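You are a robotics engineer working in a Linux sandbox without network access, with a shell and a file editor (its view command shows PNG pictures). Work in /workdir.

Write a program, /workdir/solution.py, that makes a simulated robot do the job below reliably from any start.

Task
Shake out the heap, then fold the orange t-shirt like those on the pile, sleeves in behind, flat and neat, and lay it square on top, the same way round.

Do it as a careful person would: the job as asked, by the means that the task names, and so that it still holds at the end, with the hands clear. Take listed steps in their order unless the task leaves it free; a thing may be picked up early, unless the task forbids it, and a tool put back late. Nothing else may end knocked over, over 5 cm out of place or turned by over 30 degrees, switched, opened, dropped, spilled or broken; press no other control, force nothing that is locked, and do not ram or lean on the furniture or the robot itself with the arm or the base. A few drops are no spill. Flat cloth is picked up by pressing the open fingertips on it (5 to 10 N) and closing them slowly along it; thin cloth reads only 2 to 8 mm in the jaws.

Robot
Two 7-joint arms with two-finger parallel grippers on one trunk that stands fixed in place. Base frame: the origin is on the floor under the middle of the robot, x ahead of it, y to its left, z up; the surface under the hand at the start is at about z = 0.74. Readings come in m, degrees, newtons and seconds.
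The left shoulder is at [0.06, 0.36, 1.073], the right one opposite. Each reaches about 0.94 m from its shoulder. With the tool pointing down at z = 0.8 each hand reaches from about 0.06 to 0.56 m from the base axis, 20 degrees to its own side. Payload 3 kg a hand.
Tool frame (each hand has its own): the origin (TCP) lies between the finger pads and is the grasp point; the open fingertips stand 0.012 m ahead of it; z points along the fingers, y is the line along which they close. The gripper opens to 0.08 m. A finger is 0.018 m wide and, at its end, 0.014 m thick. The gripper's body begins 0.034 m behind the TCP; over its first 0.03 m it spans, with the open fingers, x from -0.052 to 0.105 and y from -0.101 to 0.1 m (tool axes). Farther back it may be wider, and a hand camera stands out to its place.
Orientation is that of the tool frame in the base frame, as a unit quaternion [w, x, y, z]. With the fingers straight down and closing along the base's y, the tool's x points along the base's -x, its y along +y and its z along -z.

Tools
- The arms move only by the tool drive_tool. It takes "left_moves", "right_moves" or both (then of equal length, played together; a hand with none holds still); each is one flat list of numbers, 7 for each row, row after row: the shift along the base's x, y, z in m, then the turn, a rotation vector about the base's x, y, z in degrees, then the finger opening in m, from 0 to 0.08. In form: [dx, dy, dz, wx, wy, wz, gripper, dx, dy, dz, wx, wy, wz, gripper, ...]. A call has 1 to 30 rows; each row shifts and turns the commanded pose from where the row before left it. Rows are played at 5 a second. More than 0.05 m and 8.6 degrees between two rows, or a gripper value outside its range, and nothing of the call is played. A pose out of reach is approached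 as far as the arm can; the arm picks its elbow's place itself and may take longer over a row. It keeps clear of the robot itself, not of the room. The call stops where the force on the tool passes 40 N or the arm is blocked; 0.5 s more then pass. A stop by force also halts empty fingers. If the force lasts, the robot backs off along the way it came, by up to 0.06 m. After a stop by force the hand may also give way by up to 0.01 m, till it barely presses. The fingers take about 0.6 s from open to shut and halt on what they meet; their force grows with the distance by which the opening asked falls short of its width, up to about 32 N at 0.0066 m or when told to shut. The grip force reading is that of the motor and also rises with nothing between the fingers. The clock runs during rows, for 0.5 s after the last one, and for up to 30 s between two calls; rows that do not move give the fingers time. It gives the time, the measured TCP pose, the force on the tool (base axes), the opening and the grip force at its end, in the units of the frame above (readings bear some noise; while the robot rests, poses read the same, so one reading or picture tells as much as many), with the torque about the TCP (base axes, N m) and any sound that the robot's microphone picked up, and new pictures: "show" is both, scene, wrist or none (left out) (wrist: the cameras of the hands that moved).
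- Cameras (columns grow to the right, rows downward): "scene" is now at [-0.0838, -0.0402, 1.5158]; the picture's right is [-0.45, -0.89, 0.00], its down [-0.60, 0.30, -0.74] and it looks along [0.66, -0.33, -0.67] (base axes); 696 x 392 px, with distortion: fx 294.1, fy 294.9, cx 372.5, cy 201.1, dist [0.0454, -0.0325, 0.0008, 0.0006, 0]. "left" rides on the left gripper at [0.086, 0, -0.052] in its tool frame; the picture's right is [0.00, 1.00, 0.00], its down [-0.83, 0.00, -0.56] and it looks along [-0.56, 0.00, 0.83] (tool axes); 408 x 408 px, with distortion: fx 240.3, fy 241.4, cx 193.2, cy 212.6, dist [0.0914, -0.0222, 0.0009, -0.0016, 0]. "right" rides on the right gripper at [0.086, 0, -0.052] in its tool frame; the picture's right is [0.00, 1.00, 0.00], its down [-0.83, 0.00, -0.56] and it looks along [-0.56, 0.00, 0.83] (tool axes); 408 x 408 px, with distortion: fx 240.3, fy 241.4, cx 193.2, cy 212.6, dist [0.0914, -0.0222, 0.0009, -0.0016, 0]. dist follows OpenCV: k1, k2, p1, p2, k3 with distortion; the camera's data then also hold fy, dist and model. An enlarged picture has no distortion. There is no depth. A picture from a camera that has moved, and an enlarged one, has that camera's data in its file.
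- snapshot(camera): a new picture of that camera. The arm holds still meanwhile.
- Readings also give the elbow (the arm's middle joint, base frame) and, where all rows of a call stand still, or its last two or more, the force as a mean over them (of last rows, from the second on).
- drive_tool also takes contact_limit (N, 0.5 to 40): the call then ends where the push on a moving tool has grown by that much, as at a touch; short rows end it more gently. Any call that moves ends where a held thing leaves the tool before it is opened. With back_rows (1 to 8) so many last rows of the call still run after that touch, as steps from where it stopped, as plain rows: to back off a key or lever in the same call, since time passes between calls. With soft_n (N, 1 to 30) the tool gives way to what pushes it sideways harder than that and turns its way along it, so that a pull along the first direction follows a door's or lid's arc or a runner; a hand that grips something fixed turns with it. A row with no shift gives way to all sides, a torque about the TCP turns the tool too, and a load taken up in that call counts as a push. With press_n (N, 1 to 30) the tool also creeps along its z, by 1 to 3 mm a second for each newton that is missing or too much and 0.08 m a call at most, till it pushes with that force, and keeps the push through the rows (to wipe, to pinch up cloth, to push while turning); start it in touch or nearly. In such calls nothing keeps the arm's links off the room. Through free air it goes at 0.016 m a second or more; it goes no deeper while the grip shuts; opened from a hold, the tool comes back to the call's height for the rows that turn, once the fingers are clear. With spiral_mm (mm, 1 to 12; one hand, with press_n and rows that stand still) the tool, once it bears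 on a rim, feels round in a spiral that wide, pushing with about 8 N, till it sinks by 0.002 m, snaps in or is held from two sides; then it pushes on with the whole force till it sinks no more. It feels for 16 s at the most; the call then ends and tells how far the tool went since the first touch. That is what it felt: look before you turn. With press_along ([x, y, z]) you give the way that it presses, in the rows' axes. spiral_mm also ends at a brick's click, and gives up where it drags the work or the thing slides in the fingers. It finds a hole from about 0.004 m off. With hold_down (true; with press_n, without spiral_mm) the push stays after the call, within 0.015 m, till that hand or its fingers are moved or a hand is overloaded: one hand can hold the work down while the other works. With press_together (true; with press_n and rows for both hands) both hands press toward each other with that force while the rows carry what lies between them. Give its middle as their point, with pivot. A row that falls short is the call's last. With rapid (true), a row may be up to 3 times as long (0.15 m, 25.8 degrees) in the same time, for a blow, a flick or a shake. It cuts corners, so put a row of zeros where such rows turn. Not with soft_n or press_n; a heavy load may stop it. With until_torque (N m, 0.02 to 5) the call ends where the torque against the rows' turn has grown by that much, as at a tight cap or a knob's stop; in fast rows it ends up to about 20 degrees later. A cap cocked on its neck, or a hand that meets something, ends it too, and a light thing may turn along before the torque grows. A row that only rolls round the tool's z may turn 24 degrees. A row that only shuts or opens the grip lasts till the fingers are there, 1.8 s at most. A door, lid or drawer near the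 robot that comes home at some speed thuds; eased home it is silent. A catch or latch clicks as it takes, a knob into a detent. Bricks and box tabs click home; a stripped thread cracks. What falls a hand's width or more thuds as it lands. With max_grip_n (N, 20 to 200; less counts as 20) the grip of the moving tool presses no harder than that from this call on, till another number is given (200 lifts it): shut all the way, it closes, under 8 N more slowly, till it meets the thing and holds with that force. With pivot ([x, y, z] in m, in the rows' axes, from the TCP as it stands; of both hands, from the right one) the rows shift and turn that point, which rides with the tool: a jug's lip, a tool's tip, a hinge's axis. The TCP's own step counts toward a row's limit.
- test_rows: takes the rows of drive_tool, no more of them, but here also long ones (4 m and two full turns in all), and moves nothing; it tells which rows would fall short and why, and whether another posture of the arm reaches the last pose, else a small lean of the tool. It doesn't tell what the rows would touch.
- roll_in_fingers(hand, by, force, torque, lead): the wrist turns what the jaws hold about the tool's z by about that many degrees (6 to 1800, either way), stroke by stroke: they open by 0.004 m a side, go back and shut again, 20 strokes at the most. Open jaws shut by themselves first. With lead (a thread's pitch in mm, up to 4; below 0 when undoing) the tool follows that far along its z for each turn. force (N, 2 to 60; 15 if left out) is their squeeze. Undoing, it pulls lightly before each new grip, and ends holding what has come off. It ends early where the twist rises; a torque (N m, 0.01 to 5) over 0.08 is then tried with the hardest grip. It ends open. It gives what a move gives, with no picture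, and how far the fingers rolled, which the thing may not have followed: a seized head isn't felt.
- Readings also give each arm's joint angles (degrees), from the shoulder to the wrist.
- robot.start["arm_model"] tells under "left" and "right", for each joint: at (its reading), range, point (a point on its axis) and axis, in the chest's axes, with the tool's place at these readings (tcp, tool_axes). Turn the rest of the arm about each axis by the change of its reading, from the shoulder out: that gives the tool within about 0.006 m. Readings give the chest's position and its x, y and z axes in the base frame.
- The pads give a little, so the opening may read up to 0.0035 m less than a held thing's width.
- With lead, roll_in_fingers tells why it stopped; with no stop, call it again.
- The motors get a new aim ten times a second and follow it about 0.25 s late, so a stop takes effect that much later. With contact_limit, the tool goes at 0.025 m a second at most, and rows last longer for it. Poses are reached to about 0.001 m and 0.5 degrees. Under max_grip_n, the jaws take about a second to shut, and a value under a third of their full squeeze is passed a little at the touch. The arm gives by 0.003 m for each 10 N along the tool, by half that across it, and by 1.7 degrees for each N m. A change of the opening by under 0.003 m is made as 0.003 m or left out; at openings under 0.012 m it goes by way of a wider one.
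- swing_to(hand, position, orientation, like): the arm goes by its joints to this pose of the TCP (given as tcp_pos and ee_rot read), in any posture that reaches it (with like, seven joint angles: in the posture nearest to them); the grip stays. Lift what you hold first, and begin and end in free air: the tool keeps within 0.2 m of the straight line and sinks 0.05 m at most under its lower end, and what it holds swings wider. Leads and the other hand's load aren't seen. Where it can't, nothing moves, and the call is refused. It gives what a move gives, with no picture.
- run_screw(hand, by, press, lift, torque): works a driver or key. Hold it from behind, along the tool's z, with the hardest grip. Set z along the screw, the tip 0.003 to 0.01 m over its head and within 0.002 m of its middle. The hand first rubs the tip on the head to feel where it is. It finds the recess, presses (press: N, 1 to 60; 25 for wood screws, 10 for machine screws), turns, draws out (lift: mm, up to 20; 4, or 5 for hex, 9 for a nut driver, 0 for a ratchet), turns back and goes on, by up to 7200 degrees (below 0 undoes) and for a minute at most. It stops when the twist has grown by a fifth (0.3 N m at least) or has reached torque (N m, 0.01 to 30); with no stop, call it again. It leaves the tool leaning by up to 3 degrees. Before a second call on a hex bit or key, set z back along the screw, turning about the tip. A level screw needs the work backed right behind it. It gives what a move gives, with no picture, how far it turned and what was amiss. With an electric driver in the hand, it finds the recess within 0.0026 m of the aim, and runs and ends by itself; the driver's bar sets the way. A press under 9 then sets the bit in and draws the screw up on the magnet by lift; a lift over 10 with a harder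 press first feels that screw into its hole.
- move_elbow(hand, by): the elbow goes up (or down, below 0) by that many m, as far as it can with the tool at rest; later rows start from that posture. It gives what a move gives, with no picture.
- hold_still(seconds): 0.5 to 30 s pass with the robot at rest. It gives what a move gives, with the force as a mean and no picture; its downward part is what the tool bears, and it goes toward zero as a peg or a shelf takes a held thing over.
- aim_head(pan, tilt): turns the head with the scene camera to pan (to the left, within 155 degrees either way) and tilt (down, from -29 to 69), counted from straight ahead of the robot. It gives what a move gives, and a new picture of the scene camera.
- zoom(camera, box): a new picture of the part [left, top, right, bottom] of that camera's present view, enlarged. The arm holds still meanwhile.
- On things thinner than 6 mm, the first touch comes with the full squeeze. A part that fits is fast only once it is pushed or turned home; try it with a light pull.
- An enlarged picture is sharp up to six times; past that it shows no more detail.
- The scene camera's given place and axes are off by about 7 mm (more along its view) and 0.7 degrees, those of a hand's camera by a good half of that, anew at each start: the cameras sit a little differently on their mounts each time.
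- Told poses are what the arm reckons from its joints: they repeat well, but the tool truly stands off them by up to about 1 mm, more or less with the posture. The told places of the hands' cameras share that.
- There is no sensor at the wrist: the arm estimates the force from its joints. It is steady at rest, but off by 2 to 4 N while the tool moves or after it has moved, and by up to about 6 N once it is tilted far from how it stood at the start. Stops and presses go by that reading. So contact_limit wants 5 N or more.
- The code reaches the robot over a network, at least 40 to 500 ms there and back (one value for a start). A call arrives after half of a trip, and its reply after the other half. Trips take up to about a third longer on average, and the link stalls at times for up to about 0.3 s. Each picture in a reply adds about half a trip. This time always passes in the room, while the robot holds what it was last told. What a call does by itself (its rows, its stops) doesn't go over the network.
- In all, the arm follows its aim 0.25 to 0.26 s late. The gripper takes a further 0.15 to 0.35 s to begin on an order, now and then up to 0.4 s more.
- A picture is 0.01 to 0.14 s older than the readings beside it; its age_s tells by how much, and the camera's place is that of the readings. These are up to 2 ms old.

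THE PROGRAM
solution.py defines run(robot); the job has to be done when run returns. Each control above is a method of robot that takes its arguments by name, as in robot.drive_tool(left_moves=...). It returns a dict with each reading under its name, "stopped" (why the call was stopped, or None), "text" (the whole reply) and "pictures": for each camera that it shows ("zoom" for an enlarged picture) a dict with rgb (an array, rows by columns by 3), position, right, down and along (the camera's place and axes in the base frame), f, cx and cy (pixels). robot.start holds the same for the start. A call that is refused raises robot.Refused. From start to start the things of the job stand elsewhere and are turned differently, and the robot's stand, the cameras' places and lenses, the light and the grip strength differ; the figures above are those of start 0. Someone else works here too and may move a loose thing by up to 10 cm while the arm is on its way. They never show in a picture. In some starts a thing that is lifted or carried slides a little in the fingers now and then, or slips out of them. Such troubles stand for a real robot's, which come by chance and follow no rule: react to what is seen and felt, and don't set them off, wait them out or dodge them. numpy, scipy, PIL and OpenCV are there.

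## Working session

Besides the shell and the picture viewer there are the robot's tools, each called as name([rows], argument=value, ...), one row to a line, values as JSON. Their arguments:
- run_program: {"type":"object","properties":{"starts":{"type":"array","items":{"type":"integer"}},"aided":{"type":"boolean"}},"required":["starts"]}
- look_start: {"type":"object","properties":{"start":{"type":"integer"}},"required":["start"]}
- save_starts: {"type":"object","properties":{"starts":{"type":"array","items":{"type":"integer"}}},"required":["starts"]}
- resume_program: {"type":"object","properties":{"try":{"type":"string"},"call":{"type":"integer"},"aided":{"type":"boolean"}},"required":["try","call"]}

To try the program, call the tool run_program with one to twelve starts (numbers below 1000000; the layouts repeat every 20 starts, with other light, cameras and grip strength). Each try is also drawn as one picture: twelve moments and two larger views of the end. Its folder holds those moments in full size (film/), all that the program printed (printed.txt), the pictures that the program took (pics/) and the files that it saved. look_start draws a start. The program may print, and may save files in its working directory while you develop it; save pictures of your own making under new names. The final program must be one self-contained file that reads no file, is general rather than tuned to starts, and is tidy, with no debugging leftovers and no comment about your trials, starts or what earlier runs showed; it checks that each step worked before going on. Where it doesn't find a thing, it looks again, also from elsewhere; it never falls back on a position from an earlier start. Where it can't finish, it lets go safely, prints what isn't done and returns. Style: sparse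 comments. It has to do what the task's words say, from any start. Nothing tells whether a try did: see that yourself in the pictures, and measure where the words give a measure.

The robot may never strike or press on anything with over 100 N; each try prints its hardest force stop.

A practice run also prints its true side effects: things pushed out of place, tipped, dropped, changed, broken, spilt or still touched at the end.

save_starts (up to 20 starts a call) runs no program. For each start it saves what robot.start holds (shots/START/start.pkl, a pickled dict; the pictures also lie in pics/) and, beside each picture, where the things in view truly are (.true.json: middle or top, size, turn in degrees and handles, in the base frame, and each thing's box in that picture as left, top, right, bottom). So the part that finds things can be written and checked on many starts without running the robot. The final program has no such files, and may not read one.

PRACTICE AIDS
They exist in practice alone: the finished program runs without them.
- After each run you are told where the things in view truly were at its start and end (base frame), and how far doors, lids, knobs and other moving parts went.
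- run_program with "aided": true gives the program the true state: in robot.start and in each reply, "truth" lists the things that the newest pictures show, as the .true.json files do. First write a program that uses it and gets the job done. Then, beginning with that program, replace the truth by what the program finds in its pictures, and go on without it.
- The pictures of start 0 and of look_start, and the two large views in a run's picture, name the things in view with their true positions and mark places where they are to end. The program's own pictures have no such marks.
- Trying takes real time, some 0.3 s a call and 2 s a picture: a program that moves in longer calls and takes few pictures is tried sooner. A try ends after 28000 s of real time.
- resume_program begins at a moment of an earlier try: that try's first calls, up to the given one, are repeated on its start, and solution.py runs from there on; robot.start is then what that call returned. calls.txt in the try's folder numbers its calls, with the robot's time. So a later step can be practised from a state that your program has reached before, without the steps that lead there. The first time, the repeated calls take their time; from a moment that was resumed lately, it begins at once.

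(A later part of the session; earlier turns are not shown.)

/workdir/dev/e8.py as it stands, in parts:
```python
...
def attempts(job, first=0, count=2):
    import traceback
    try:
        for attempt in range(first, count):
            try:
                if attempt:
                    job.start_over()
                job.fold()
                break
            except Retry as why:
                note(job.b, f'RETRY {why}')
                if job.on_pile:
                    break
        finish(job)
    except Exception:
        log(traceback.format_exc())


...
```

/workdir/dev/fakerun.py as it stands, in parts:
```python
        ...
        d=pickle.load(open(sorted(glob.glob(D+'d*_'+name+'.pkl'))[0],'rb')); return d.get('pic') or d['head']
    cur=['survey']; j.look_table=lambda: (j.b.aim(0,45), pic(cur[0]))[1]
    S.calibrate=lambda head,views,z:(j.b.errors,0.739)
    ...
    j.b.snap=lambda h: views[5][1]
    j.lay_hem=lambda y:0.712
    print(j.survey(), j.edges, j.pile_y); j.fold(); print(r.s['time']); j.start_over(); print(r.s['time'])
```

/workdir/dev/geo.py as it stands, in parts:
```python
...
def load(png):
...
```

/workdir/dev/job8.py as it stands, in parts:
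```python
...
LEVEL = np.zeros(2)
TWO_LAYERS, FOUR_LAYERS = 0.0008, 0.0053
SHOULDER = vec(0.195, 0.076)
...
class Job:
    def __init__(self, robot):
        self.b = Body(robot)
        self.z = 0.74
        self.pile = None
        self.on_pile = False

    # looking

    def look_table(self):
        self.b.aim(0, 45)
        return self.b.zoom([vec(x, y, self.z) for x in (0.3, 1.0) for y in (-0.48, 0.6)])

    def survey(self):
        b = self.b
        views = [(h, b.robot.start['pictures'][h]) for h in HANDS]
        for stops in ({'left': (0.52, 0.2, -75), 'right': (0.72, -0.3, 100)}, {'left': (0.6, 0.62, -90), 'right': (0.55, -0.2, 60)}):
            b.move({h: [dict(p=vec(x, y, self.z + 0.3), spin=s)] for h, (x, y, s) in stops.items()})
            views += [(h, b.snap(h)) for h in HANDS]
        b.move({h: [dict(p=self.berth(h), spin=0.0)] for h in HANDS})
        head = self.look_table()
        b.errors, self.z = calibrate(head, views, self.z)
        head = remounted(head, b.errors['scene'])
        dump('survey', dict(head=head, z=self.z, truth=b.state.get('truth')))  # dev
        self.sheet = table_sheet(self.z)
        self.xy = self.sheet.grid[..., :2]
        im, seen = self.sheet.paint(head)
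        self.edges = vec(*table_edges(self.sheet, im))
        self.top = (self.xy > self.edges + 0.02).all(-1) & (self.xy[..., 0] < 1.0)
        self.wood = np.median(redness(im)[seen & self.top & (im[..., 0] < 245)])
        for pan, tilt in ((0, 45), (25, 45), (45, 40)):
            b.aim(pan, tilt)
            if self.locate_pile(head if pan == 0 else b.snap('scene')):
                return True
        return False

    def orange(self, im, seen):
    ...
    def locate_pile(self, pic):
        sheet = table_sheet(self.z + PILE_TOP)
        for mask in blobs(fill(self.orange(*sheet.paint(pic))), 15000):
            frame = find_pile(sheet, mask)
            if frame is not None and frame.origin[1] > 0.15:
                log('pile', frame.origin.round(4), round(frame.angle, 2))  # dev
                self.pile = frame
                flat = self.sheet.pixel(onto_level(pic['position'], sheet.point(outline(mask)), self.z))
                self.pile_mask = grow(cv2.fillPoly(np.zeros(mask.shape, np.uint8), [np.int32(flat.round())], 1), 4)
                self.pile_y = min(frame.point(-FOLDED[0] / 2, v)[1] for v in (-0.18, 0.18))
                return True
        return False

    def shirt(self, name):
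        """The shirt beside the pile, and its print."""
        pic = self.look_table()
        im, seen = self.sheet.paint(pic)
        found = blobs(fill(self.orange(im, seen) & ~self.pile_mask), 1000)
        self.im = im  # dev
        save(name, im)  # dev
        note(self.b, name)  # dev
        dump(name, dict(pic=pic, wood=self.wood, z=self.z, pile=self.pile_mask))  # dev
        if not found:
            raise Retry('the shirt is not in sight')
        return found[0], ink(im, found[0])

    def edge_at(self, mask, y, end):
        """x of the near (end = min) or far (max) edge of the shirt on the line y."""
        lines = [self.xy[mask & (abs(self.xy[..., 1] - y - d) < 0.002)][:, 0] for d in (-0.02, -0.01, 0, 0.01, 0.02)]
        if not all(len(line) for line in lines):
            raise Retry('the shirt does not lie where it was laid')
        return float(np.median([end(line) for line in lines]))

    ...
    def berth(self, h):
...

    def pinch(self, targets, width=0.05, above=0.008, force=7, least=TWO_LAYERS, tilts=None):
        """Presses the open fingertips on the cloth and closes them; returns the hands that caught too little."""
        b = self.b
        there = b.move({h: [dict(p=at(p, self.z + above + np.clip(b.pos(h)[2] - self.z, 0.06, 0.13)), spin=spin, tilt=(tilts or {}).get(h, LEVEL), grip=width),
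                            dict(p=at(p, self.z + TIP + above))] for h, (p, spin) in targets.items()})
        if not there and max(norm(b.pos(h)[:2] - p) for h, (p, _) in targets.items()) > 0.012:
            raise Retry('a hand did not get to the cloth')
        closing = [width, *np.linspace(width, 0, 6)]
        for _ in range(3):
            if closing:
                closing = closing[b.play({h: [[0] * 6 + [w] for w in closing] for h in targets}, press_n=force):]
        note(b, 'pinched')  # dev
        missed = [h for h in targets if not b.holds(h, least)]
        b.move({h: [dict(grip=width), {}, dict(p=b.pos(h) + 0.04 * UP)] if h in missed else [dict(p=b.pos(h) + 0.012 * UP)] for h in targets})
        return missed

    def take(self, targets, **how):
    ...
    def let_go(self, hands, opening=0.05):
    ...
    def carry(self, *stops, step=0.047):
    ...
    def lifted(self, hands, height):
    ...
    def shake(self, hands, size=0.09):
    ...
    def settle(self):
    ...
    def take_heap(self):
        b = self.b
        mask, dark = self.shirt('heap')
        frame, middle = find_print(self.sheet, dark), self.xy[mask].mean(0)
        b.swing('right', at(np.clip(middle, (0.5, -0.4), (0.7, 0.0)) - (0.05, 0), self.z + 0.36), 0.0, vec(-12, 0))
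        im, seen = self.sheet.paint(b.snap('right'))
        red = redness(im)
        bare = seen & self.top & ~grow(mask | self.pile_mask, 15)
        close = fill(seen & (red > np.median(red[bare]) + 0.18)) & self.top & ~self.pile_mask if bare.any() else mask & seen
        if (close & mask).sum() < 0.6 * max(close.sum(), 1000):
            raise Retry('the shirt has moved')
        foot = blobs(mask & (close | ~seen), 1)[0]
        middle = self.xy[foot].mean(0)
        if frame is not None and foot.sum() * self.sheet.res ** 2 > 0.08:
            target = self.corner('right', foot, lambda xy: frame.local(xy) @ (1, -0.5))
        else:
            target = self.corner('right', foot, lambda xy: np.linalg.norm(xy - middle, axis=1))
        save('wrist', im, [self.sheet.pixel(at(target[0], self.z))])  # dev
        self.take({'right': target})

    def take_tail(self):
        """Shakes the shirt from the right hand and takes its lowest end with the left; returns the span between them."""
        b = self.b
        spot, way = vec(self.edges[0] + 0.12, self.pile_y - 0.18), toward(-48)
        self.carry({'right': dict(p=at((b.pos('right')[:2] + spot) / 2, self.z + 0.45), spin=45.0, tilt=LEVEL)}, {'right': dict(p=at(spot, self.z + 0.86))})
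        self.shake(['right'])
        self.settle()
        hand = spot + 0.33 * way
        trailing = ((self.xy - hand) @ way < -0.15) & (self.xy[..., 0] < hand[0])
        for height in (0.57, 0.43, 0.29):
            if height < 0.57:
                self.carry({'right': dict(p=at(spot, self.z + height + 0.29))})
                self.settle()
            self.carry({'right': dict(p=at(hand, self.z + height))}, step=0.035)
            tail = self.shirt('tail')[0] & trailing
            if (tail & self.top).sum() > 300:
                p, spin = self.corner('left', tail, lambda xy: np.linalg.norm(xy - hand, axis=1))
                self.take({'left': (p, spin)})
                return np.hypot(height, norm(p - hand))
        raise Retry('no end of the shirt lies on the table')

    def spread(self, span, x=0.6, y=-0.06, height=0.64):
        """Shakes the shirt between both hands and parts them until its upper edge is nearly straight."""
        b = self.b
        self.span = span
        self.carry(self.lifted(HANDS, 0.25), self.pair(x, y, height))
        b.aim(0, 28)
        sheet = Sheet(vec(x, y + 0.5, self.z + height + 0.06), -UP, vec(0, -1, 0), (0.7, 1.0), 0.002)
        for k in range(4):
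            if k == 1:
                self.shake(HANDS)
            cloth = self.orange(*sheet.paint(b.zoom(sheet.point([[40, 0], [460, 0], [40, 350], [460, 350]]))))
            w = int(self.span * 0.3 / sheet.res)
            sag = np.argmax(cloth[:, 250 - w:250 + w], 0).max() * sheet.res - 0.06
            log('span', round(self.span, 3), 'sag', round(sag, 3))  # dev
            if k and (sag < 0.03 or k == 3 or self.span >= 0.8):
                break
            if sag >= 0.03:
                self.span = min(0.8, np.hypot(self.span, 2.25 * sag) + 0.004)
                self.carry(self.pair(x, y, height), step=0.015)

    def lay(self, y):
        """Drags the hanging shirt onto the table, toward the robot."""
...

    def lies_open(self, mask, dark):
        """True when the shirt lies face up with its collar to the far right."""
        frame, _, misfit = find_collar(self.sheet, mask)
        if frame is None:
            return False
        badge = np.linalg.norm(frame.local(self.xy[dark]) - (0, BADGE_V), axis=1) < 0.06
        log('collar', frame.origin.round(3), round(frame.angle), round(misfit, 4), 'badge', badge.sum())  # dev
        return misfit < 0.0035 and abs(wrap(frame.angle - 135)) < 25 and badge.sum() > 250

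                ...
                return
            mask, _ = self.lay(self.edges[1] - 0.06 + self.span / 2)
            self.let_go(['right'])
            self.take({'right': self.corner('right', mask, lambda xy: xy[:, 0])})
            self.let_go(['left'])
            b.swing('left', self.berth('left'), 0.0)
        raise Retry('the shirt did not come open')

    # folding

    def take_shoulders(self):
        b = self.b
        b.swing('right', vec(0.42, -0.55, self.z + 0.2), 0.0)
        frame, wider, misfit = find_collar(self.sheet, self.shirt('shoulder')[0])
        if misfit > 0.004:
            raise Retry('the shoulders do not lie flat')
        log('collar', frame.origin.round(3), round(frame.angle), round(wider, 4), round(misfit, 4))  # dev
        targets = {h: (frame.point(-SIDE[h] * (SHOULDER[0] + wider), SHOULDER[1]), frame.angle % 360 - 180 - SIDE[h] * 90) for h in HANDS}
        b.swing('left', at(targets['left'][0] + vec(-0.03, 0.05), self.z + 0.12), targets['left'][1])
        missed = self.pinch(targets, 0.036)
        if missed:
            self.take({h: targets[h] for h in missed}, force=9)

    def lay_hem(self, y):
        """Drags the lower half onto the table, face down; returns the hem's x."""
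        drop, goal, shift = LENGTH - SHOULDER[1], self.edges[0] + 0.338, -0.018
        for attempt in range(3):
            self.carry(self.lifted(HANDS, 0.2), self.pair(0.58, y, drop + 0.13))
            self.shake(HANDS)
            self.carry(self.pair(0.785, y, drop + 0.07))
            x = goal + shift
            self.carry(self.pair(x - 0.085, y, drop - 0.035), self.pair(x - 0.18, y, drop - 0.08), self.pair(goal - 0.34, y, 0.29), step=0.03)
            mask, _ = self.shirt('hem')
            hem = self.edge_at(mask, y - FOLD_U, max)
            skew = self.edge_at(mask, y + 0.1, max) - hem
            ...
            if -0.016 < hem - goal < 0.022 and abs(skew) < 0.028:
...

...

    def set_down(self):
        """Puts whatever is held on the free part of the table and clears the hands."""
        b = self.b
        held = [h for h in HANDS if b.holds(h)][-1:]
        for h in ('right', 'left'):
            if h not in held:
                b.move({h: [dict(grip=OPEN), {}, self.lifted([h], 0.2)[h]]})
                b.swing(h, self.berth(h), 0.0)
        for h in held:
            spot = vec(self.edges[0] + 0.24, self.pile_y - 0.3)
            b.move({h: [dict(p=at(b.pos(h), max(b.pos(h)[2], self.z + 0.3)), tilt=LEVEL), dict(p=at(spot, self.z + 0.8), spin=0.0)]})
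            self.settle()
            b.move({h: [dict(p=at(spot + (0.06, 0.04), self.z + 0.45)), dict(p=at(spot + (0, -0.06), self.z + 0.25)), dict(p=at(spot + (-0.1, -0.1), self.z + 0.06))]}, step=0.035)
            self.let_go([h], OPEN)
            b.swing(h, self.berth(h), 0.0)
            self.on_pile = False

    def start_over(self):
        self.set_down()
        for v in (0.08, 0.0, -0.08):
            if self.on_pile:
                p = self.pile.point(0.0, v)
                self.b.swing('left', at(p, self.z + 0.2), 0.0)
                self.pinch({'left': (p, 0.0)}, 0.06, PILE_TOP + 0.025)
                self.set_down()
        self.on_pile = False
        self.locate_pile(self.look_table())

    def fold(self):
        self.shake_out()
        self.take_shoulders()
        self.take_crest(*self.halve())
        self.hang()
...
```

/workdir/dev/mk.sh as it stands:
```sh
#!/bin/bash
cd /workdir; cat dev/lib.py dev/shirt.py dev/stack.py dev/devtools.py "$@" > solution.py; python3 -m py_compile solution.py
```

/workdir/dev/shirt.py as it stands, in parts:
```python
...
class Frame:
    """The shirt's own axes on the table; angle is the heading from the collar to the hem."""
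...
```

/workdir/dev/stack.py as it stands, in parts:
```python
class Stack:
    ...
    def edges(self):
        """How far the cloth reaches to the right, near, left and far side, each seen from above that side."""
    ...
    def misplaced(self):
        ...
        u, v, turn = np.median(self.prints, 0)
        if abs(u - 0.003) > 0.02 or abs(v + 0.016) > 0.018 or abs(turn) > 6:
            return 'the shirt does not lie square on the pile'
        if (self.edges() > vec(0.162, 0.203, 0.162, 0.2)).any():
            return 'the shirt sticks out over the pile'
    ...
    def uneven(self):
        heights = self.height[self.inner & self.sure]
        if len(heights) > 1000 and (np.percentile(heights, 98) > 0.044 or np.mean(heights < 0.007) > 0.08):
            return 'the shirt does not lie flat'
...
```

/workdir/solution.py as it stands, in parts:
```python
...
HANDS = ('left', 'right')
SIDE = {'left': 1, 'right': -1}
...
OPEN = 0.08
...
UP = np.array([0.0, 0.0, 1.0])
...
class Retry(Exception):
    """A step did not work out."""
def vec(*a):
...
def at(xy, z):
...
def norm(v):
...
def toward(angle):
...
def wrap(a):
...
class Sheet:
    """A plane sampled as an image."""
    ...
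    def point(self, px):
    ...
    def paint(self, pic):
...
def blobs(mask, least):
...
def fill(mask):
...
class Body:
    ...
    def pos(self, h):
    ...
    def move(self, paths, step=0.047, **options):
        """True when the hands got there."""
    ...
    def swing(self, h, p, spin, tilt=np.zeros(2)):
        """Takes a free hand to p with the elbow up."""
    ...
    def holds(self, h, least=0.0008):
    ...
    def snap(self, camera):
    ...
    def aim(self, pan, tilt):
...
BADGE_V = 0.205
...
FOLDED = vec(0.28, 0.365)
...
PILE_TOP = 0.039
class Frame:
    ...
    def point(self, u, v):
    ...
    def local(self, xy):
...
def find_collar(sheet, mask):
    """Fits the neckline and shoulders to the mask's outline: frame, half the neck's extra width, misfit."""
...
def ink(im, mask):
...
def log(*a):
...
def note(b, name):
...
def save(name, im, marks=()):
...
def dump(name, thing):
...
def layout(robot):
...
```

View /tmp/a.png

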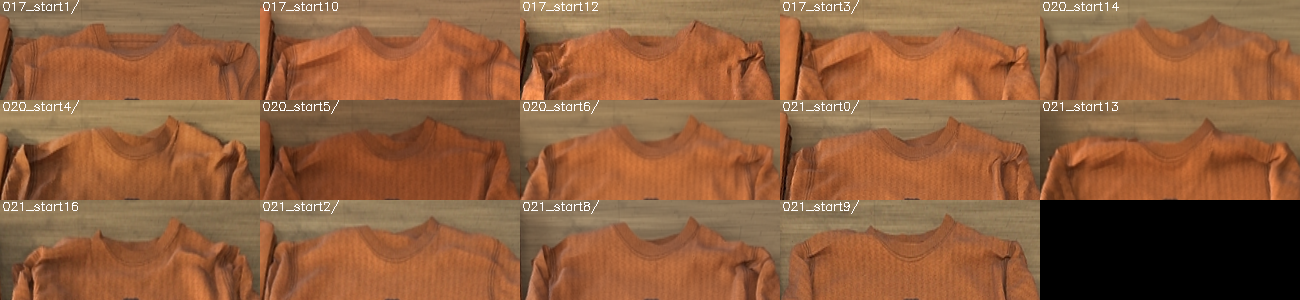

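```bash
cd /workdir; cp dev/job8.py dev/job9.py; python3 - <<'E'
s=open('dev/job9.py').read()
def rep(a,b):
    global s
    assert s.count(a)==1,a
    s=s.replace(a,b)
def span(a,b,new):
    global s
    i=s.index(a); j=s.index(b,i); s=s[:i]+new+s[j:]
rep("TWO_LAYERS, FOUR_LAYERS = 0.0008, 0.0053","ONE_LAYER, TWO_LAYERS, FOUR_LAYERS = 0.0008, 0.0019, 0.0053\nTRAIL = toward(-48)")
s=s.replace("least=TWO_LAYERS","least=ONE_LAYER")
rep("        self.on_pile = False\n\n    # looking","        self.on_pile = False\n        self.trailed = False\n\n    # looking")
rep("    def look_table(self):\n        self.b.aim(0, 45)","    def look_table(self, pan=0):\n        self.b.aim(pan, 45)")
rep("""        for pan, tilt in ((0, 45), (25, 45), (45, 40)):
            b.aim(pan, tilt)
            if self.locate_pile(head if pan == 0 else b.snap('scene')):
                return True
        return False
""","""        return self.locate_pile(head) or any(self.locate_pile(self.look_table(pan)) for pan in (20, 40, -20))
""")
rep("""                self.pile_y = min(frame.point(-FOLDED[0] / 2, v)[1] for v in (-0.18, 0.18))
""","""                self.pile_y = min(frame.point(-FOLDED[0] / 2, v)[1] for v in (-0.18, 0.18))
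                self.spot = vec(self.edges[0] + 0.12, self.pile_y - 0.18)
""")
span("        pic = self.look_table()\n        im, seen","    def edge_at",'''        for pan in (0, -25, 25):
            pic = self.look_table(pan)
            im, seen = self.sheet.paint(pic)
            found = blobs(fill(self.orange(im, seen) & ~self.pile_mask), 1000)
            save(name, im)  # dev
            note(self.b, name)  # dev
            dump(name, dict(pic=pic, wood=self.wood, z=self.z, pile=self.pile_mask))  # dev
            if found:
                return found[0], ink(im, found[0])
        raise Retry('the shirt is not in sight')

''')
rep("""        if frame is not None and foot.sum() * self.sheet.res ** 2 > 0.08:
""","""        if self.trailed:
            target = self.corner('right', foot, lambda xy: -xy @ TRAIL)
        elif frame is not None and foot.sum() * self.sheet.res ** 2 > 0.08:
""")
rep("""        self.take({'right': target})
""","""        self.take({'right': target})
        self.trailed = False
""")
span("    def take_tail(self):","    def spread(",'''    def dangle(self, h):
        """Shakes the shirt from one hand; returns how far it hangs down."""
        b = self.b
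        midway = at((b.pos(h)[:2] + self.spot) / 2, max(b.pos(h)[2], self.z + 0.45))
        self.carry({h: dict(p=midway, spin=-SIDE[h] * 45.0, tilt=LEVEL)}, {h: dict(p=at(self.spot, self.z + 0.86))})
        self.shake([h])
        b.aim(0, 28)
        self.settle()
        sheet = Sheet(at(self.spot + (0, 0.08), self.z + 0.86), -UP, vec(0, -1, 0), (0.86, 0.2), 0.002)
        im, seen = sheet.paint(b.snap('scene'))
        save('dangle', im)  # dev
        found = blobs(self.orange(im, seen), 1000)
        length = max(np.nonzero(part)[0].max() for part in found) * sheet.res if found else 0.8
        log('hangs', round(length, 3))  # dev
        return length

    def take_tail(self):
        """Trails the shirt from the right hand and takes its lowest end with the left; returns the span between them."""
        if self.dangle('right') < 0.68:
            raise Retry('the shirt is not held by an end')
        hand, height = self.spot + 0.33 * TRAIL, 0.57
        for _ in range(2):
            self.carry({'right': dict(p=at(hand, self.z + height))}, step=0.035)
            tail = self.shirt('tail')[0] & ((self.xy - hand) @ TRAIL < -0.15) & (self.xy[..., 0] < hand[0])
            if (tail & self.top).sum() > 300:
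                p, spin = self.corner('left', tail, lambda xy: np.linalg.norm(xy - hand, axis=1))
                self.take({'left': (p, spin)})
                return np.hypot(height, norm(p - hand))
            hand, height = hand + 0.06 * TRAIL, height - 0.1
        raise Retry('no end of the shirt lies on the table')

''')
span("    def lies_open(","    # folding",'''    def open_collar(self, mask, dark):
        """The shirt's frame if it lies face up with its collar to the far right, else None."""
        frame, _, misfit = find_collar(self.sheet, mask)
        if frame is None:
            return None
        badge = np.linalg.norm(frame.local(self.xy[dark]) - (0, BADGE_V), axis=1) < 0.06
        log('collar', frame.origin.round(3), round(frame.angle), round(misfit, 4), 'badge', badge.sum())  # dev
        return frame if misfit < 0.0035 and abs(wrap(frame.angle - 135)) < 25 and badge.sum() > 250 else None

    def shake_out(self):
        """Leaves the shirt spread face up; the farthest end is taken in turn until it lies so."""
        b = self.b
        self.take_heap()
        for _ in range(5):
            self.spread(self.take_tail())
            frame = self.open_collar(*self.lay(self.pile_y + 0.23 - self.span / 2))
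            if frame is not None:
                beyond = norm(frame.point(-SHOULDER[0], SHOULDER[1]) - b.shoulder['left'][:2]) - 0.785
                if beyond > 0.005:
                    self.carry({h: dict(p=b.pos(h) + min(beyond, 0.04) * vec(-1, 0.4, 0)) for h in HANDS}, step=0.02)
                self.let_go(HANDS, 0.06)
                return
            mask, _ = self.lay(self.edges[1] - 0.06 + self.span / 2)
            self.let_go(['right'])
            self.take({'right': self.corner('right', mask, lambda xy: xy[:, 0])})
            self.let_go(['left'])
            b.swing('left', self.berth('left'), 0.0)
        raise Retry('the shirt did not come open')

''')
span("        targets = {h: (frame.point(-SIDE[h] * (SHOULDER","    def lay_hem(",'''
        def shoulder(h, inward=0.0):
            return frame.point(-SIDE[h] * (SHOULDER[0] + min(wider, 0.01)), SHOULDER[1] + inward), frame.angle % 360 - 180 - SIDE[h] * 90

        p, spin = shoulder('left')
        b.swing('left', at(p + (-0.03, 0.05), self.z + 0.12), spin)
        missed = HANDS
        for inward, force, least in ((0.0, 7, TWO_LAYERS), (0.004, 9, TWO_LAYERS), (0.008, 10, TWO_LAYERS), (0.008, 10, ONE_LAYER)):
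            missed = self.pinch({h: shoulder(h, inward) for h in missed}, 0.036 + inward, force=force, least=least)
            if not missed:
                return
        raise Retry('the pinch did not catch the shoulders')

''')
span("    def set_down(self):","    def fold(self):",'''    def set_down(self):
        """Trails whatever is held over the free part of the table and clears the hands."""
        b = self.b
        held = [h for h in HANDS if b.holds(h)][-1:]
        for h in ('right', 'left'):
            if h not in held:
                b.move({h: [dict(grip=OPEN), {}, self.lifted([h], 0.2)[h]]})
                b.swing(h, self.berth(h), 0.0)
        for h in held:
            self.carry(self.lifted([h], 0.3))
            height = max(self.dangle(h), 0.3) + 0.05
            self.on_pile = False
            corner = self.spot + 0.31 * TRAIL
            b.move({h: [dict(p=at(self.spot, self.z + min(height, 0.86)))]})
            self.settle()
            b.move({h: [dict(p=at(corner, self.z + height - 0.28)), dict(p=at(corner + (height - 0.34) * vec(-0.3, -0.1), self.z + 0.06))]}, step=0.035)
            self.let_go([h], OPEN)
            b.swing(h, self.berth(h), 0.0)
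            self.trailed = True

    def start_over(self):
        self.set_down()
        for u, v in ((0.08, 0.12), (0.04, 0.05), (0.0, -0.05)):
            if self.on_pile:
                p = self.pile.point(u, v)
                self.b.swing('left', at(p, self.z + 0.2), self.pile.angle - 90)
                self.pinch({'left': (p, self.pile.angle - 90)}, 0.06, PILE_TOP + 0.025)
                self.set_down()
        self.on_pile = False
        self.locate_pile(self.look_table())

''')
open('dev/job9.py','w').write(s)
s=open('dev/stack.py').read()
rep("abs(v + 0.016) > 0.018","abs(v + 0.018) > 0.024")
rep("vec(0.162, 0.203, 0.162, 0.2)","vec(0.165, 0.206, 0.163, 0.203)")
rep("> 0.044 or","> 0.039 or")
open('dev/stack.py','w').write(s)
s=open('dev/e8.py').read()
rep("count=2","count=5")
rep("""                if job.on_pile:
                    break
""","""                placed += job.on_pile
                if placed == 2:
                    break
""")
rep("    import traceback\n","    import traceback\n    placed = 0\n")
open('dev/e8.py','w').write(s)
E
cat > dev/e9.py <<'E'


def run(robot):
    job = Job(robot)
    n = layout(robot)
    log('layout', n)
    job.survey()
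    odd = {11: (0.0, 0.0), 13: (0.03, 0.03)}
    if n in odd:
        def first():
            del job.take_heap
            mask, _ = job.shirt('heap')
            p = job.xy[mask].mean(0) + vec(-0.03, 0.01) + odd[n]
            job.b.swing('right', at(p, job.z + 0.25), 0.0)
            job.take({'right': (p, 0.0)}, above=0.05)
        job.take_heap = first
    if n == 17:
        def flatten():
            del job.flatten
            job.flatten()
            return 'forced'
        job.flatten = flatten
    if n == 7:
        def crest(*a):
            del job.take_crest
            raise Retry('forced')
        job.take_crest = crest
    attempts(job)
E
dev/mk.sh dev/job9.py dev/e8.py dev/e9.py; python3 -m pyflakes solution.py 2>/dev/null | head
python3 - <<'E'
s=open('/workdir/dev/fakerun.py').read()
s=s.replace("j.look_table=lambda: ","j.look_table=lambda pan=0: ").replace("    j.lay_hem=lambda y:0.712\n","    j.lay_hem=lambda y:0.712\n    od=j.dangle; j.dangle=lambda h:(od(h),0.8)[1]\n")
s=s.replace("j.fold(); print(r.s['time']); j.start_over(); print(r.s['time'])","\n    try: j.fold()\n    except S.Retry as e: print(e)\n    print(r.s['time']); j.start_over(); print(r.s['time'],j.trailed); j.take_heap()")
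open('/workdir/dev/fakerun.py','w').write(s)
E
timeout 500 python3 dev/fakerun.py 2>&1 | tail
```

```text
True [ 0.351 -0.38 ] 0.182294692888427
the print does not show on top
131.4
175.6 True
```

run_program(starts=[17,11,13,7,18,19,12,10], aided=true)

```text
start 17: the program ran to its end; ended at 1418 s after 713 calls; force stops 1, the hardest at 40 N; side effects: none; picture: runs/022_start17/film.png
truly, at the start (base frame, m): orange t-shirt middle [0.632, -0.167, 0.784], its own corners (two of the hem, then the upper outer ends) [[0.538, -0.175, 0.743], [0.642, -0.149, 0.742], [0.551, -0.292, 0.752], [0.563, -0.108, 0.741]], the middle of its top edge [0.741, -0.199, 0.744], 12% lying open; folded orange t-shirt middle [0.592, 0.352, 0.769], turned -87.0 degrees; folded orange t-shirt middle [0.607, 0.36, 0.749], turned -89.0 degrees
truly, at the end (base frame, m): orange t-shirt middle [0.572, 0.354, 0.792], its own corners (two of the hem, then the upper outer ends) [[0.67, 0.311, 0.781], [0.689, 0.271, 0.795], [0.614, 0.397, 0.799], [0.652, 0.313, 0.78]], the middle of its top edge [0.745, 0.367, 0.781], 27% lying open

start 11: the program ran to its end; ended at 471 s after 226 calls; force stops 2, the hardest at 40 N; side effects: none; picture: runs/022_start11/film.png
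truly, at the start (base frame, m): orange t-shirt middle [0.649, -0.212, 0.784], its own corners (two of the hem, then the upper outer ends) [[0.742, -0.205, 0.743], [0.638, -0.231, 0.742], [0.729, -0.087, 0.752], [0.717, -0.272, 0.741]], the middle of its top edge [0.539, -0.181, 0.744], 12% lying open; folded orange t-shirt middle [0.587, 0.368, 0.769], turned -94.0 degrees; folded orange t-shirt middle [0.604, 0.366, 0.749], turned -97.0 degrees
truly, at the end (base frame, m): orange t-shirt middle [0.562, 0.372, 0.791], its own corners (two of the hem, then the upper outer ends) [[0.684, 0.383, 0.781], [0.693, 0.321, 0.79], [0.647, 0.378, 0.797], [0.597, 0.317, 0.78]], the middle of its top edge [0.741, 0.37, 0.781], 29% lying open

start 13: the program ran to its end; ended at 156 s after 82 calls; force stops 6, the hardest at 40 N; side effects: work tee is still touched; picture: runs/022_start13/film.png
truly, at the start (base frame, m): orange t-shirt middle [0.632, -0.167, 0.784], its own corners (two of the hem, then the upper outer ends) [[0.538, -0.175, 0.743], [0.642, -0.149, 0.742], [0.551, -0.292, 0.752], [0.563, -0.108, 0.741]], the middle of its top edge [0.741, -0.199, 0.744], 12% lying open; folded orange t-shirt middle [0.594, 0.395, 0.769], turned -84.0 degrees; folded orange t-shirt middle [0.608, 0.407, 0.749], turned -86.0 degrees
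truly, at the end (base frame, m): orange t-shirt middle [0.473, -0.085, 0.782], its own corners (two of the hem, then the upper outer ends) [[0.632, 0.008, 0.76], [0.376, 0.264, 1.038], [0.742, 0.035, 0.745], [0.389, -0.4, 0.776]], the middle of its top edge [0.608, -0.299, 0.742], 52% lying open; folded orange t-shirt middle [0.594, 0.395, 0.769], turned -84.0 degrees; folded orange t-shirt middle [0.608, 0.407, 0.749], turned -86.0 degrees

start 7: the program ran to its end; ended at 2035 s after 867 calls; force stops 1, the hardest at 40 N; side effects: none; picture: runs/022_start7/film.png
truly, at the start (base frame, m): orange t-shirt middle [0.648, -0.213, 0.784], its own corners (two of the hem, then the upper outer ends) [[0.742, -0.205, 0.743], [0.638, -0.231, 0.742], [0.729, -0.088, 0.752], [0.717, -0.272, 0.741]], the middle of its top edge [0.539, -0.181, 0.744], 12% lying open; folded orange t-shirt middle [0.588, 0.334, 0.769], turned -86.0 degrees; folded orange t-shirt middle [0.603, 0.343, 0.749], turned -89.0 degrees
truly, at the end (base frame, m): orange t-shirt middle [0.557, 0.33, 0.793], its own corners (two of the hem, then the upper outer ends) [[0.682, 0.332, 0.791], [0.678, 0.25, 0.79], [0.61, 0.345, 0.796], [0.601, 0.319, 0.78]], the middle of its top edge [0.717, 0.353, 0.782], 27% lying open

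start 18: the program ran to its end; ended at 243 s after 123 calls; force stops 0; side effects: none; picture: runs/022_start18/film.png
truly, at the start (base frame, m): orange t-shirt middle [0.632, -0.167, 0.784], its own corners (two of the hem, then the upper outer ends) [[0.538, -0.175, 0.743], [0.642, -0.149, 0.742], [0.551, -0.292, 0.752], [0.563, -0.108, 0.741]], the middle of its top edge [0.741, -0.199, 0.744], 12% lying open; folded orange t-shirt middle [0.565, 0.372, 0.769], turned -88.0 degrees; folded orange t-shirt middle [0.583, 0.378, 0.749], turned -91.0 degrees
truly, at the end (base frame, m): orange t-shirt middle [0.553, 0.369, 0.792], its own corners (two of the hem, then the upper outer ends) [[0.681, 0.396, 0.781], [0.669, 0.309, 0.785], [0.641, 0.378, 0.798], [0.588, 0.35, 0.788]], the middle of its top edge [0.721, 0.367, 0.784], 30% lying open

start 19: the program ran to its end; ended at 769 s after 339 calls; force stops 2, the hardest at 40 N; side effects: none; picture: runs/022_start19/film.png
truly, at the start (base frame, m): orange t-shirt middle [0.632, -0.167, 0.784], its own corners (two of the hem, then the upper outer ends) [[0.538, -0.175, 0.743], [0.642, -0.149, 0.742], [0.551, -0.292, 0.752], [0.563, -0.108, 0.741]], the middle of its top edge [0.741, -0.199, 0.744], 12% lying open; folded orange t-shirt middle [0.593, 0.345, 0.769], turned -85.0 degrees; folded orange t-shirt middle [0.608, 0.355, 0.749], turned -88.0 degrees
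truly, at the end (base frame, m): orange t-shirt middle [0.573, 0.339, 0.791], its own corners (two of the hem, then the upper outer ends) [[0.693, 0.384, 0.781], [0.715, 0.257, 0.786], [0.638, 0.372, 0.794], [0.622, 0.3, 0.788]], the middle of its top edge [0.754, 0.344, 0.781], 29% lying open

start 12: the program ran to its end; ended at 263 s after 130 calls; force stops 0; side effects: none; picture: runs/022_start12/film.png
truly, at the start (base frame, m): orange t-shirt middle [0.632, -0.167, 0.784], its own corners (two of the hem, then the upper outer ends) [[0.538, -0.175, 0.743], [0.642, -0.149, 0.742], [0.551, -0.292, 0.752], [0.563, -0.108, 0.741]], the middle of its top edge [0.741, -0.199, 0.744], 12% lying open; folded orange t-shirt middle [0.589, 0.382, 0.769], turned -99.0 degrees; folded orange t-shirt middle [0.605, 0.383, 0.749], turned -101.0 degrees
truly, at the end (base frame, m): orange t-shirt middle [0.572, 0.38, 0.79], its own corners (two of the hem, then the upper outer ends) [[0.666, 0.363, 0.783], [0.693, 0.312, 0.786], [0.662, 0.393, 0.79], [0.62, 0.316, 0.78]], the middle of its top edge [0.755, 0.356, 0.781], 30% lying open

start 10: the program ran to its end; ended at 221 s after 115 calls; force stops 0; side effects: none; picture: runs/022_start10/film.png
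truly, at the start (base frame, m): orange t-shirt middle [0.649, -0.212, 0.784], its own corners (two of the hem, then the upper outer ends) [[0.742, -0.205, 0.743], [0.638, -0.231, 0.742], [0.729, -0.087, 0.752], [0.717, -0.272, 0.741]], the middle of its top edge [0.539, -0.181, 0.744], 12% lying open; folded orange t-shirt middle [0.583, 0.382, 0.769], turned -94.0 degrees; folded orange t-shirt middle [0.6, 0.38, 0.749], turned -97.0 degrees
truly, at the end (base frame, m): orange t-shirt middle [0.552, 0.386, 0.792], its own corners (two of the hem, then the upper outer ends) [[0.65, 0.364, 0.781], [0.685, 0.299, 0.794], [0.645, 0.407, 0.794], [0.579, 0.351, 0.788]], the middle of its top edge [0.73, 0.378, 0.781], 29% lying open
```

```bash
cd /workdir; for s in 18 12 10; do echo == $s; grep -E "RETRY|stopped|  short|Error|STACK|RESULT" runs/022_start$s/log.txt | sed "s/'own_corners.*'neck'/neck/" | cut -c1-150; done; for s in 19 11 13; do echo == $s; grep -E "^hangs|^collar|^hem |halved: f|RETRY|stopped|  short|Error|STACK|RESULT" runs/022_start$s/log.txt | sed "s/'own_corners.*'neck'/neck/" | cut -c1-150; done; for s in 17 7; do echo == $s; grep -E "^hangs|^collar|RETRY|Error|STACK|RESULT" runs/022_start$s/log.txt | sed "s/'own_corners.*'neck'/neck/; s/: l \[.*//; s/^collar \[.*\]/c/" | cut -c1-150 | tr '\n' ';'; echo; done; python3 dev/sheet.py /tmp/a.png 7 250 'runs/022_start1[0289]/v*_final.png' 'runs/022_start1[17]/v*_final.png' 'runs/022_start7/v*_final.png'
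```

```text
== 18
STACK edges [0.152 0.178 0.152 0.17 ] print [0.004, -0.008, -0.058] h [0.012 0.026 0.044] bumps 5 None the shirt does not lie flat
STACK edges [0.152 0.178 0.154 0.17 ] print [0.005, -0.009, -0.203] h [0.01  0.024 0.034] bumps 1 None None
STACK edges [0.152 0.178 0.154 0.17 ] print [0.004, -0.009, -0.025] h [0.008 0.024 0.032] bumps 0 None None
RESULT {'corners': [[0.12, -0.167], [-0.132, -0.174], [-0.15, 0.142], [0.14, 0.146]], neck: [-0.011, 0.154]} top 0.041
== 12
STACK edges [0.148 0.184 0.144 0.176] print [0.001, -0.015, -0.664] h [0.012 0.024 0.054] bumps 5 None the shirt does not lie flat
STACK edges [0.15  0.184 0.144 0.176] print [0.001, -0.014, 0.168] h [0.01  0.022 0.038] bumps 4 None None
STACK edges [0.15  0.182 0.144 0.176] print [0.002, -0.014, 0.451] h [0.01  0.022 0.036] bumps 2 None None
RESULT {'corners': [[-0.14, -0.178], [-0.146, 0.154], [0.121, 0.163], [0.128, -0.17]], neck: [-0.0, 0.167]} top 0.042
== 10
STACK edges [0.142 0.202 0.148 0.168] print [0.007, -0.028, 2.609] h [0.012 0.024 0.036] bumps 3 None None
STACK edges [0.142 0.2   0.152 0.168] print [0.008, -0.028, 2.334] h [0.012 0.024 0.032] bumps 1 None None
STACK edges [0.142 0.2   0.152 0.168] print [0.008, -0.028, 2.575] h [0.012 0.024 0.032] bumps 0 None None
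RESULT {'corners': [[-0.129, -0.185], [-0.133, 0.148], [0.115, 0.135], [0.14, -0.195]], neck: [0.009, 0.145]} top 0.043
== 19
hangs 0.666
[43.4] RETRY the shirt is not held by an end: l [0.451, 0.58, 1.04] o=0.08 r [0.469, 0.006, 1.599] o=0.0061
hangs 0.662
  stopped: stopped in row 7 (right hand): the force on the tool passed its limit at 40 N (the reading
hangs 0.824
collar [0.838 0.091] 175 0.0052 badge 0
hangs 0.834
collar [0.74  0.061] 190 0.0079 badge 0
  stopped: stopped in row 7 (right hand): the force on the tool passed its limit at 40 N (the reading
hangs 0.838
collar [ 0.621 -0.066] 139 0.0034 badge 0
hangs 0.798
collar [ 0.715 -0.192] 137 0.0014 badge 0
hangs 0.81
collar [ 0.685 -0.225] 136 0.0026 badge 588
collar [ 0.739 -0.096] 157 -0.001 0.0032
hem 0.674 skew 0.02
halved: fold 0.378 half 0.325 by hem 0.387 skew 0.008 badge -0.058 turn -25.9
[507.6] RETRY the halves do not lie square: l [0.5, 0.55, 0.99] o=0.0355 r [0.4, -0.5, 0.88] o=0.0351
hangs 0.786
collar [ 0.629 -0.166] 139 0.0012 badge 904
collar [ 0.632 -0.167] 140 -0.0013 0.0012
hem 0.71 skew 0.004
hem 0.688 skew 0.004
halved: fold 0.382 half 0.365 by hem 0.377 skew -0.002 badge 0.014 turn -2.6
STACK edges [0.146 0.18  0.142 0.172] print [0.007, -0.022, -3.527] h [0.014 0.024 0.052] bumps 4 None the shirt does not lie flat
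STACK edges [0.148 0.18  0.142 0.172] print [0.007, -0.022, -3.201] h [0.012 0.022 0.038] bumps 1 None None
STACK edges [0.148 0.181 0.142 0.172] print [0.007, -0.023, -2.864] h [0.012 0.022 0.036] bumps 1 None None
RESULT {'corners': [[0.131, -0.157], [-0.132, -0.183], [-0.14, 0.151], [0.123, 0.148]], neck: [-0.014, 0.162]} top 0.041
== 11
hangs 0.474
[36.4] RETRY the shirt is not held by an end: l [0.449, 0.58, 1.04] o=0.08 r [0.472, 0.036, 1.597] o=0.009
hangs 0.474
hangs 0.85
collar [0.697 0.075] 168 0.0046 badge 0
  stopped: stopped in row 6 (right hand): the force on the tool passed its limit at 40 N (the reading
  stopped: stopped in row 2 (right hand): the force on the tool passed its limit at 40 N (the reading
hangs 0.858
collar [0.795 0.099] 195 0.0045 badge 0
hangs 0.858
collar [ 0.662 -0.21 ] 132 0.002 badge 0
hangs 0.858
collar [ 0.675 -0.197] 136 0.0018 badge 761
collar [ 0.672 -0.192] 134 0.0 0.0014
hem 0.702 skew 0.01
halved: fold 0.396 half 0.37 by hem 0.377 skew -0.002 badge -0.004 turn -0.4
STACK edges [0.14  0.192 0.144 0.168] print [0.002, -0.026, 3.659] h [0.012 0.022 0.032] bumps 1 None None
STACK edges [0.14  0.19  0.144 0.168] print [0.003, -0.027, 3.358] h [0.014 0.024 0.032] bumps 0 None None
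RESULT {'corners': [[-0.128, -0.186], [-0.135, 0.155], [0.133, 0.142], [0.134, -0.189]], neck: [0.012, 0.151]} top 0.038
== 13
hangs 0.518
[35.9] RETRY the shirt is not held by an end: l [0.45, 0.58, 1.04] o=0.0799 r [0.471, 0.052, 1.6] o=0.0068
hangs 0.522
hangs 0.858
collar [ 0.643 -0.186] 134 0.0033 badge 0
  stopped: stopped in row 6 (right hand): the force on the tool passed its limit at 40 N (the reading
  short right [ 0.778 -0.03   0.76 ] [ 0.5147 -0.3029  0.8821] [1.3, 4.9, 5.7, 145.1, -0.7, 30.8, -62.5]
[141.6] RETRY a hand did not get to the cloth: l [0.38, 0.255, 0.815] o=0.0023 r [0.515, -0.303, 0.882] o=0.0497
  stopped: stopped in row 4 (left hand): the force on the tool passed its limit at 40 N (the readings
  short left [0.38  0.254 1.04 ] [0.3756 0.2562 0.8987] [-10.6, -19.7, 33.7, 166.7, 21.4, 32.6, -87.0]
[145.7] RETRY an arm was stopped on its way: l [0.376, 0.256, 0.899] o=0.0023 r [0.518, -0.34, 0.952] o=0.0796
  stopped: stopped in row 3 (left hand): the force on the tool passed its limit at 40 N (the readings
  short left [0.376 0.256 1.04 ] [0.3755 0.2563 0.9618] [-7.6, -32.4, 29.2, 164.8, 21.5, 45.9, -87.6]
[150.0] RETRY an arm was stopped on its way: l [0.376, 0.256, 0.962] o=0.0022 r [0.45, -0.58, 1.04] o=0.0796
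  stopped: stopped in row 2 (left hand): the force on the tool passed its limit at 40 N (the readings
  stopped: stopped in row 2 (left hand): the force on the tool passed its limit at 40 N (the readings
  short left [0.471 0.053 1.6  ] [0.3772 0.2488 1.0389] [-7.5, -40.0, 26.0, 157.1, 18.8, 61.8, -82.3]
[154.4] RETRY an arm was stopped on its way: l [0.377, 0.249, 1.039] o=0.0023 r [0.45, -0.58, 1.04] o=0.0796
RESULT {'corners': [[-0.753, -0.335], [-0.755, -0.106], [-0.348, 0.111], [-0.101, -0.229]], neck: [-0.689, -0.063]} top 0.259
== 17
hangs 0.694;c 130 0.0017 badge 904;c 130 0.0052 0.0019;STACK edges [0.144 0.176 0.138 0.19 ] print [0.006, -0.005, -3.745] h [0.014 0.022 0.034] bumps 2 None None;STACK edges [0.144 0.176 0.138 0.192] print [0.006, -0.005, -2.702] h [0.01  0.022 0.03 ] bumps 1 None None;STACK edges [0.144 0.176 0.138 0.192] print [0.006, -0.005, -2.882] h [0.01  0.022 0.03 ] bumps 1 None None;[211.5] RETRY forced;hangs 0.82;hangs 0.822;c -2 0.0054 badge 0;hangs 0.858;c 176 0.0045 badge 0;hangs 0.858;c 193 0.0046 badge 0;hangs 0.816;c 173 0.0049 badge 0;hangs 0.828;c 206 0.0057 badge 0;[638.3] RETRY the shirt did not come open;hangs 0.858;hangs 0.782;c 272 0.0057 badge 0;hangs 0.858;c -87 0.0053 badge 0;hangs 0.788;c 160 0.0034 badge 0;hangs 0.734;c 124 0.005 badge 0;[947.2] RETRY the shirt slipped in the fingers;hangs 0.654;hangs 0.8;c 146 0.0053 badge 131;hangs 0.856;c 168 0.0052 badge 0;[1110.9] RETRY the shirt slipped in the fingers;hangs 0.676;hangs 0.858;c 122 0.005 badge 0;hangs 0.858;c 134 0.0012 badge 1090;c 134 0.0028 0.0012;STACK edges [0.138 0.184 0.138 0.172] print [-0.0, -0.018, -0.005] h [0.014 0.026 0.036] bumps 4 None None;STACK edges [0.14  0.182 0.138 0.174] print [0.001, -0.017, -0.202] h [0.012 0.024 0.032] bumps 1 None None;STACK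 edges [0.14  0.182 0.138 0.174] print [0.002, -0.017, -0.343] h [0.012 0.024 0.032] bumps 0 None None;RESULT {'corners': [[0.112, -0.186], [-0.124, -0.177], [-0.13, 0.141], [0.125, 0.158]], neck: [0.004, 0.151]} top 0.037;
== 7
hangs 0.858;c 134 0.002 badge 885;c 134 -0.0008 0.0019;[123.5] RETRY forced;hangs 0.846;c 126 0.0027 badge 0;hangs 0.83;c 136 0.0016 badge 0;hangs 0.858;c 131 0.0018 badge 0;hangs 0.858;c 133 0.0013 badge 0;[475.8] RETRY the pinch caught nothing;hangs 0.744;hangs 0.798;c 0 0.0052 badge 0;hangs 0.858;c 185 0.0048 badge 0;hangs 0.822;c 187 0.0059 badge 0;hangs 0.816;c -88 0.0047 badge 0;hangs 0.772;c 147 0.0038 badge 754;[932.3] RETRY the shirt did not come open;hangs 0.776;hangs 0.858;c 197 0.0053 badge 0;hangs 0.858;c 205 0.0052 badge 0;hangs 0.858;c 179 0.0049 badge 287;hangs 0.81;c 133 0.0048 badge 841;hangs 0.832;c 135 0.0017 badge 0;[1378.2] RETRY the shirt did not come open;hangs 0.76;hangs 0.858;c 166 0.0068 badge 0;hangs 0.8;c 185 0.0055 badge 0;hangs 0.858;c 180 0.0048 badge 0;hangs 0.8;c 124 0.0028 badge 0;hangs 0.852;c 137 0.0025 badge 552;c 137 0.0139 0.0025;STACK edges [0.156 0.176 0.14  0.17 ] print [-0.01, -0.029, 1.051] h [0.01  0.028 0.064] bumps 5 None the shirt does not lie flat;STACK edges [0.156 0.178 0.142 0.17 ] print [-0.01, -0.03, 2.132] h [0.01  0.026 0.046] bumps 5 None the shirt does not lie flat;STACK edges [0.156 0.178 0.142 0.17 ] print [-0.009, -0.03, 3.044] h [0.01  0.026 0.042] bumps 2 None the shirt does not lie flat;[2032.5] RETRY the shirt does not lie flat;RESULT {'corners': [[0.136, -0.156], [-0.129, -0.174], [-0.137, 0.138], [0.14, 0.121]], neck: [0.011, 0.132]} top 0.048;
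```

View /tmp/a.png

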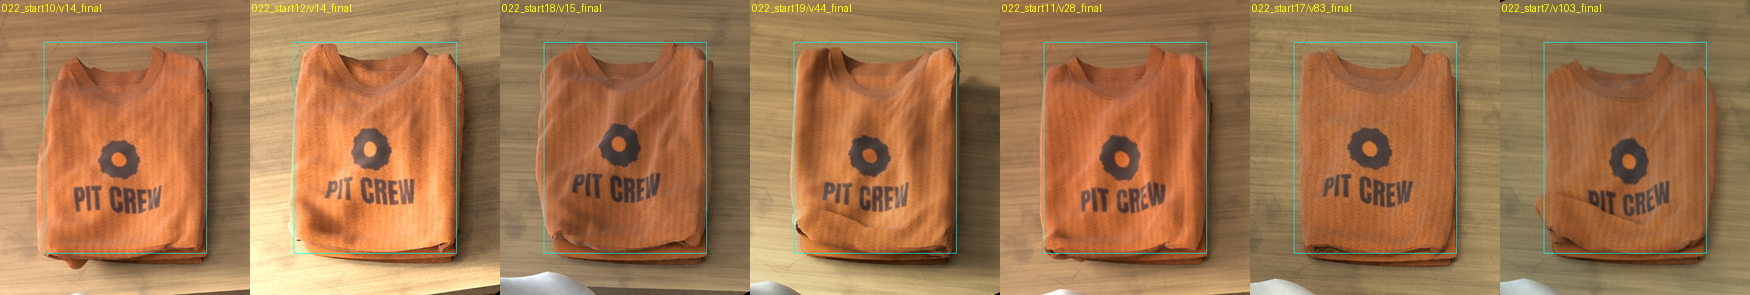

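```bash
cd /workdir; grep -m1 -H hangs runs/022_start*/log.txt | sed 's/runs.022_//; s/.log.txt//' | tr '\n' ' '; for s in 19 7 12; do grep -E "face:|placed:" runs/022_start$s/log.txt | tail -2 | cut -c1-120; done; cat > /tmp/p.py <<'E'
import sys,glob,pickle,re; sys.path.insert(0,'/workdir')
import numpy as np, cv2, solution as S
key=lambda f:int(re.search(r'/[dv](\d+)_',f).group(1))
rows=[]
for r in (19,7,12):
    fs=sorted(glob.glob(f'runs/022_start{r}/d*_final.pkl'),key=key)[-3:]; out=[]
    for n in ('halved','face'):
        im=cv2.imread(sorted(glob.glob(f'runs/022_start{r}/v*_{n}.png'),key=key)[-1]); im=im[150:400,220:570] if n=='halved' else im
        out.append(cv2.resize(im,(int(im.shape[1]*300/im.shape[0]),300)))
    for f in (fs[0],fs[-1]):
        d=pickle.load(open(f,'rb')); pile=S.Frame(*d['pile'])
        sh=S.Sheet(S.at(pile.point(0.19,0.22),d['z']+0.064),S.at(-pile.basis[1],0),S.at(-pile.basis[0],0),(0.4501,0.38),0.0015)
        out.append(sh.paint(d['pics'][1])[0][...,::-1])
    rows.append(np.hstack(out))
cv2.imwrite('/tmp/a.png',np.vstack(rows))
ims=[cv2.resize(cv2.imread(f)[90:400,60:620],None,fx=0.42,fy=0.42,interpolation=cv2.INTER_AREA) for r in (7,11) for f in sorted(glob.glob(f'runs/022_start{r}/v*_diagonal.png'),key=key)[(1 if r==7 else 0):][:14]]
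while len(ims)%7: ims.append(ims[0]*0)
cv2.imwrite('/tmp/b.png',np.vstack([np.hstack(ims[i:i+7]) for i in range(0,len(ims),7)]))
E
python3 /tmp/p.py
```

```text
start10:hangs 0.858 start11:hangs 0.474 start12:hangs 0.73 start13:hangs 0.518 start17:hangs 0.694 start18:hangs 0.714 start19:hangs 0.666 start7:hangs 0.858 [670.0] face: l [0.705, 0.008, 1.321] o=0.0078 r [0.494, -0.168, 1.321] o=0.0078
[683.8] placed: l [0.721, 0.236, 0.815] o=0.0076 r [0.444, 0.208, 0.815] o=0.0067
[1907.8] face: l [0.702, 0.006, 1.319] o=0.0055 r [0.497, -0.166, 1.319] o=0.0086
[1921.4] placed: l [0.703, 0.222, 0.814] o=0.0053 r [0.436, 0.204, 0.814] o=0.0069
[147.9] face: l [0.704, 0.007, 1.318] o=0.0079 r [0.494, -0.168, 1.318] o=0.0076
[162.2] placed: l [0.687, 0.244, 0.812] o=0.0076 r [0.416, 0.284, 0.811] o=0.0074
```

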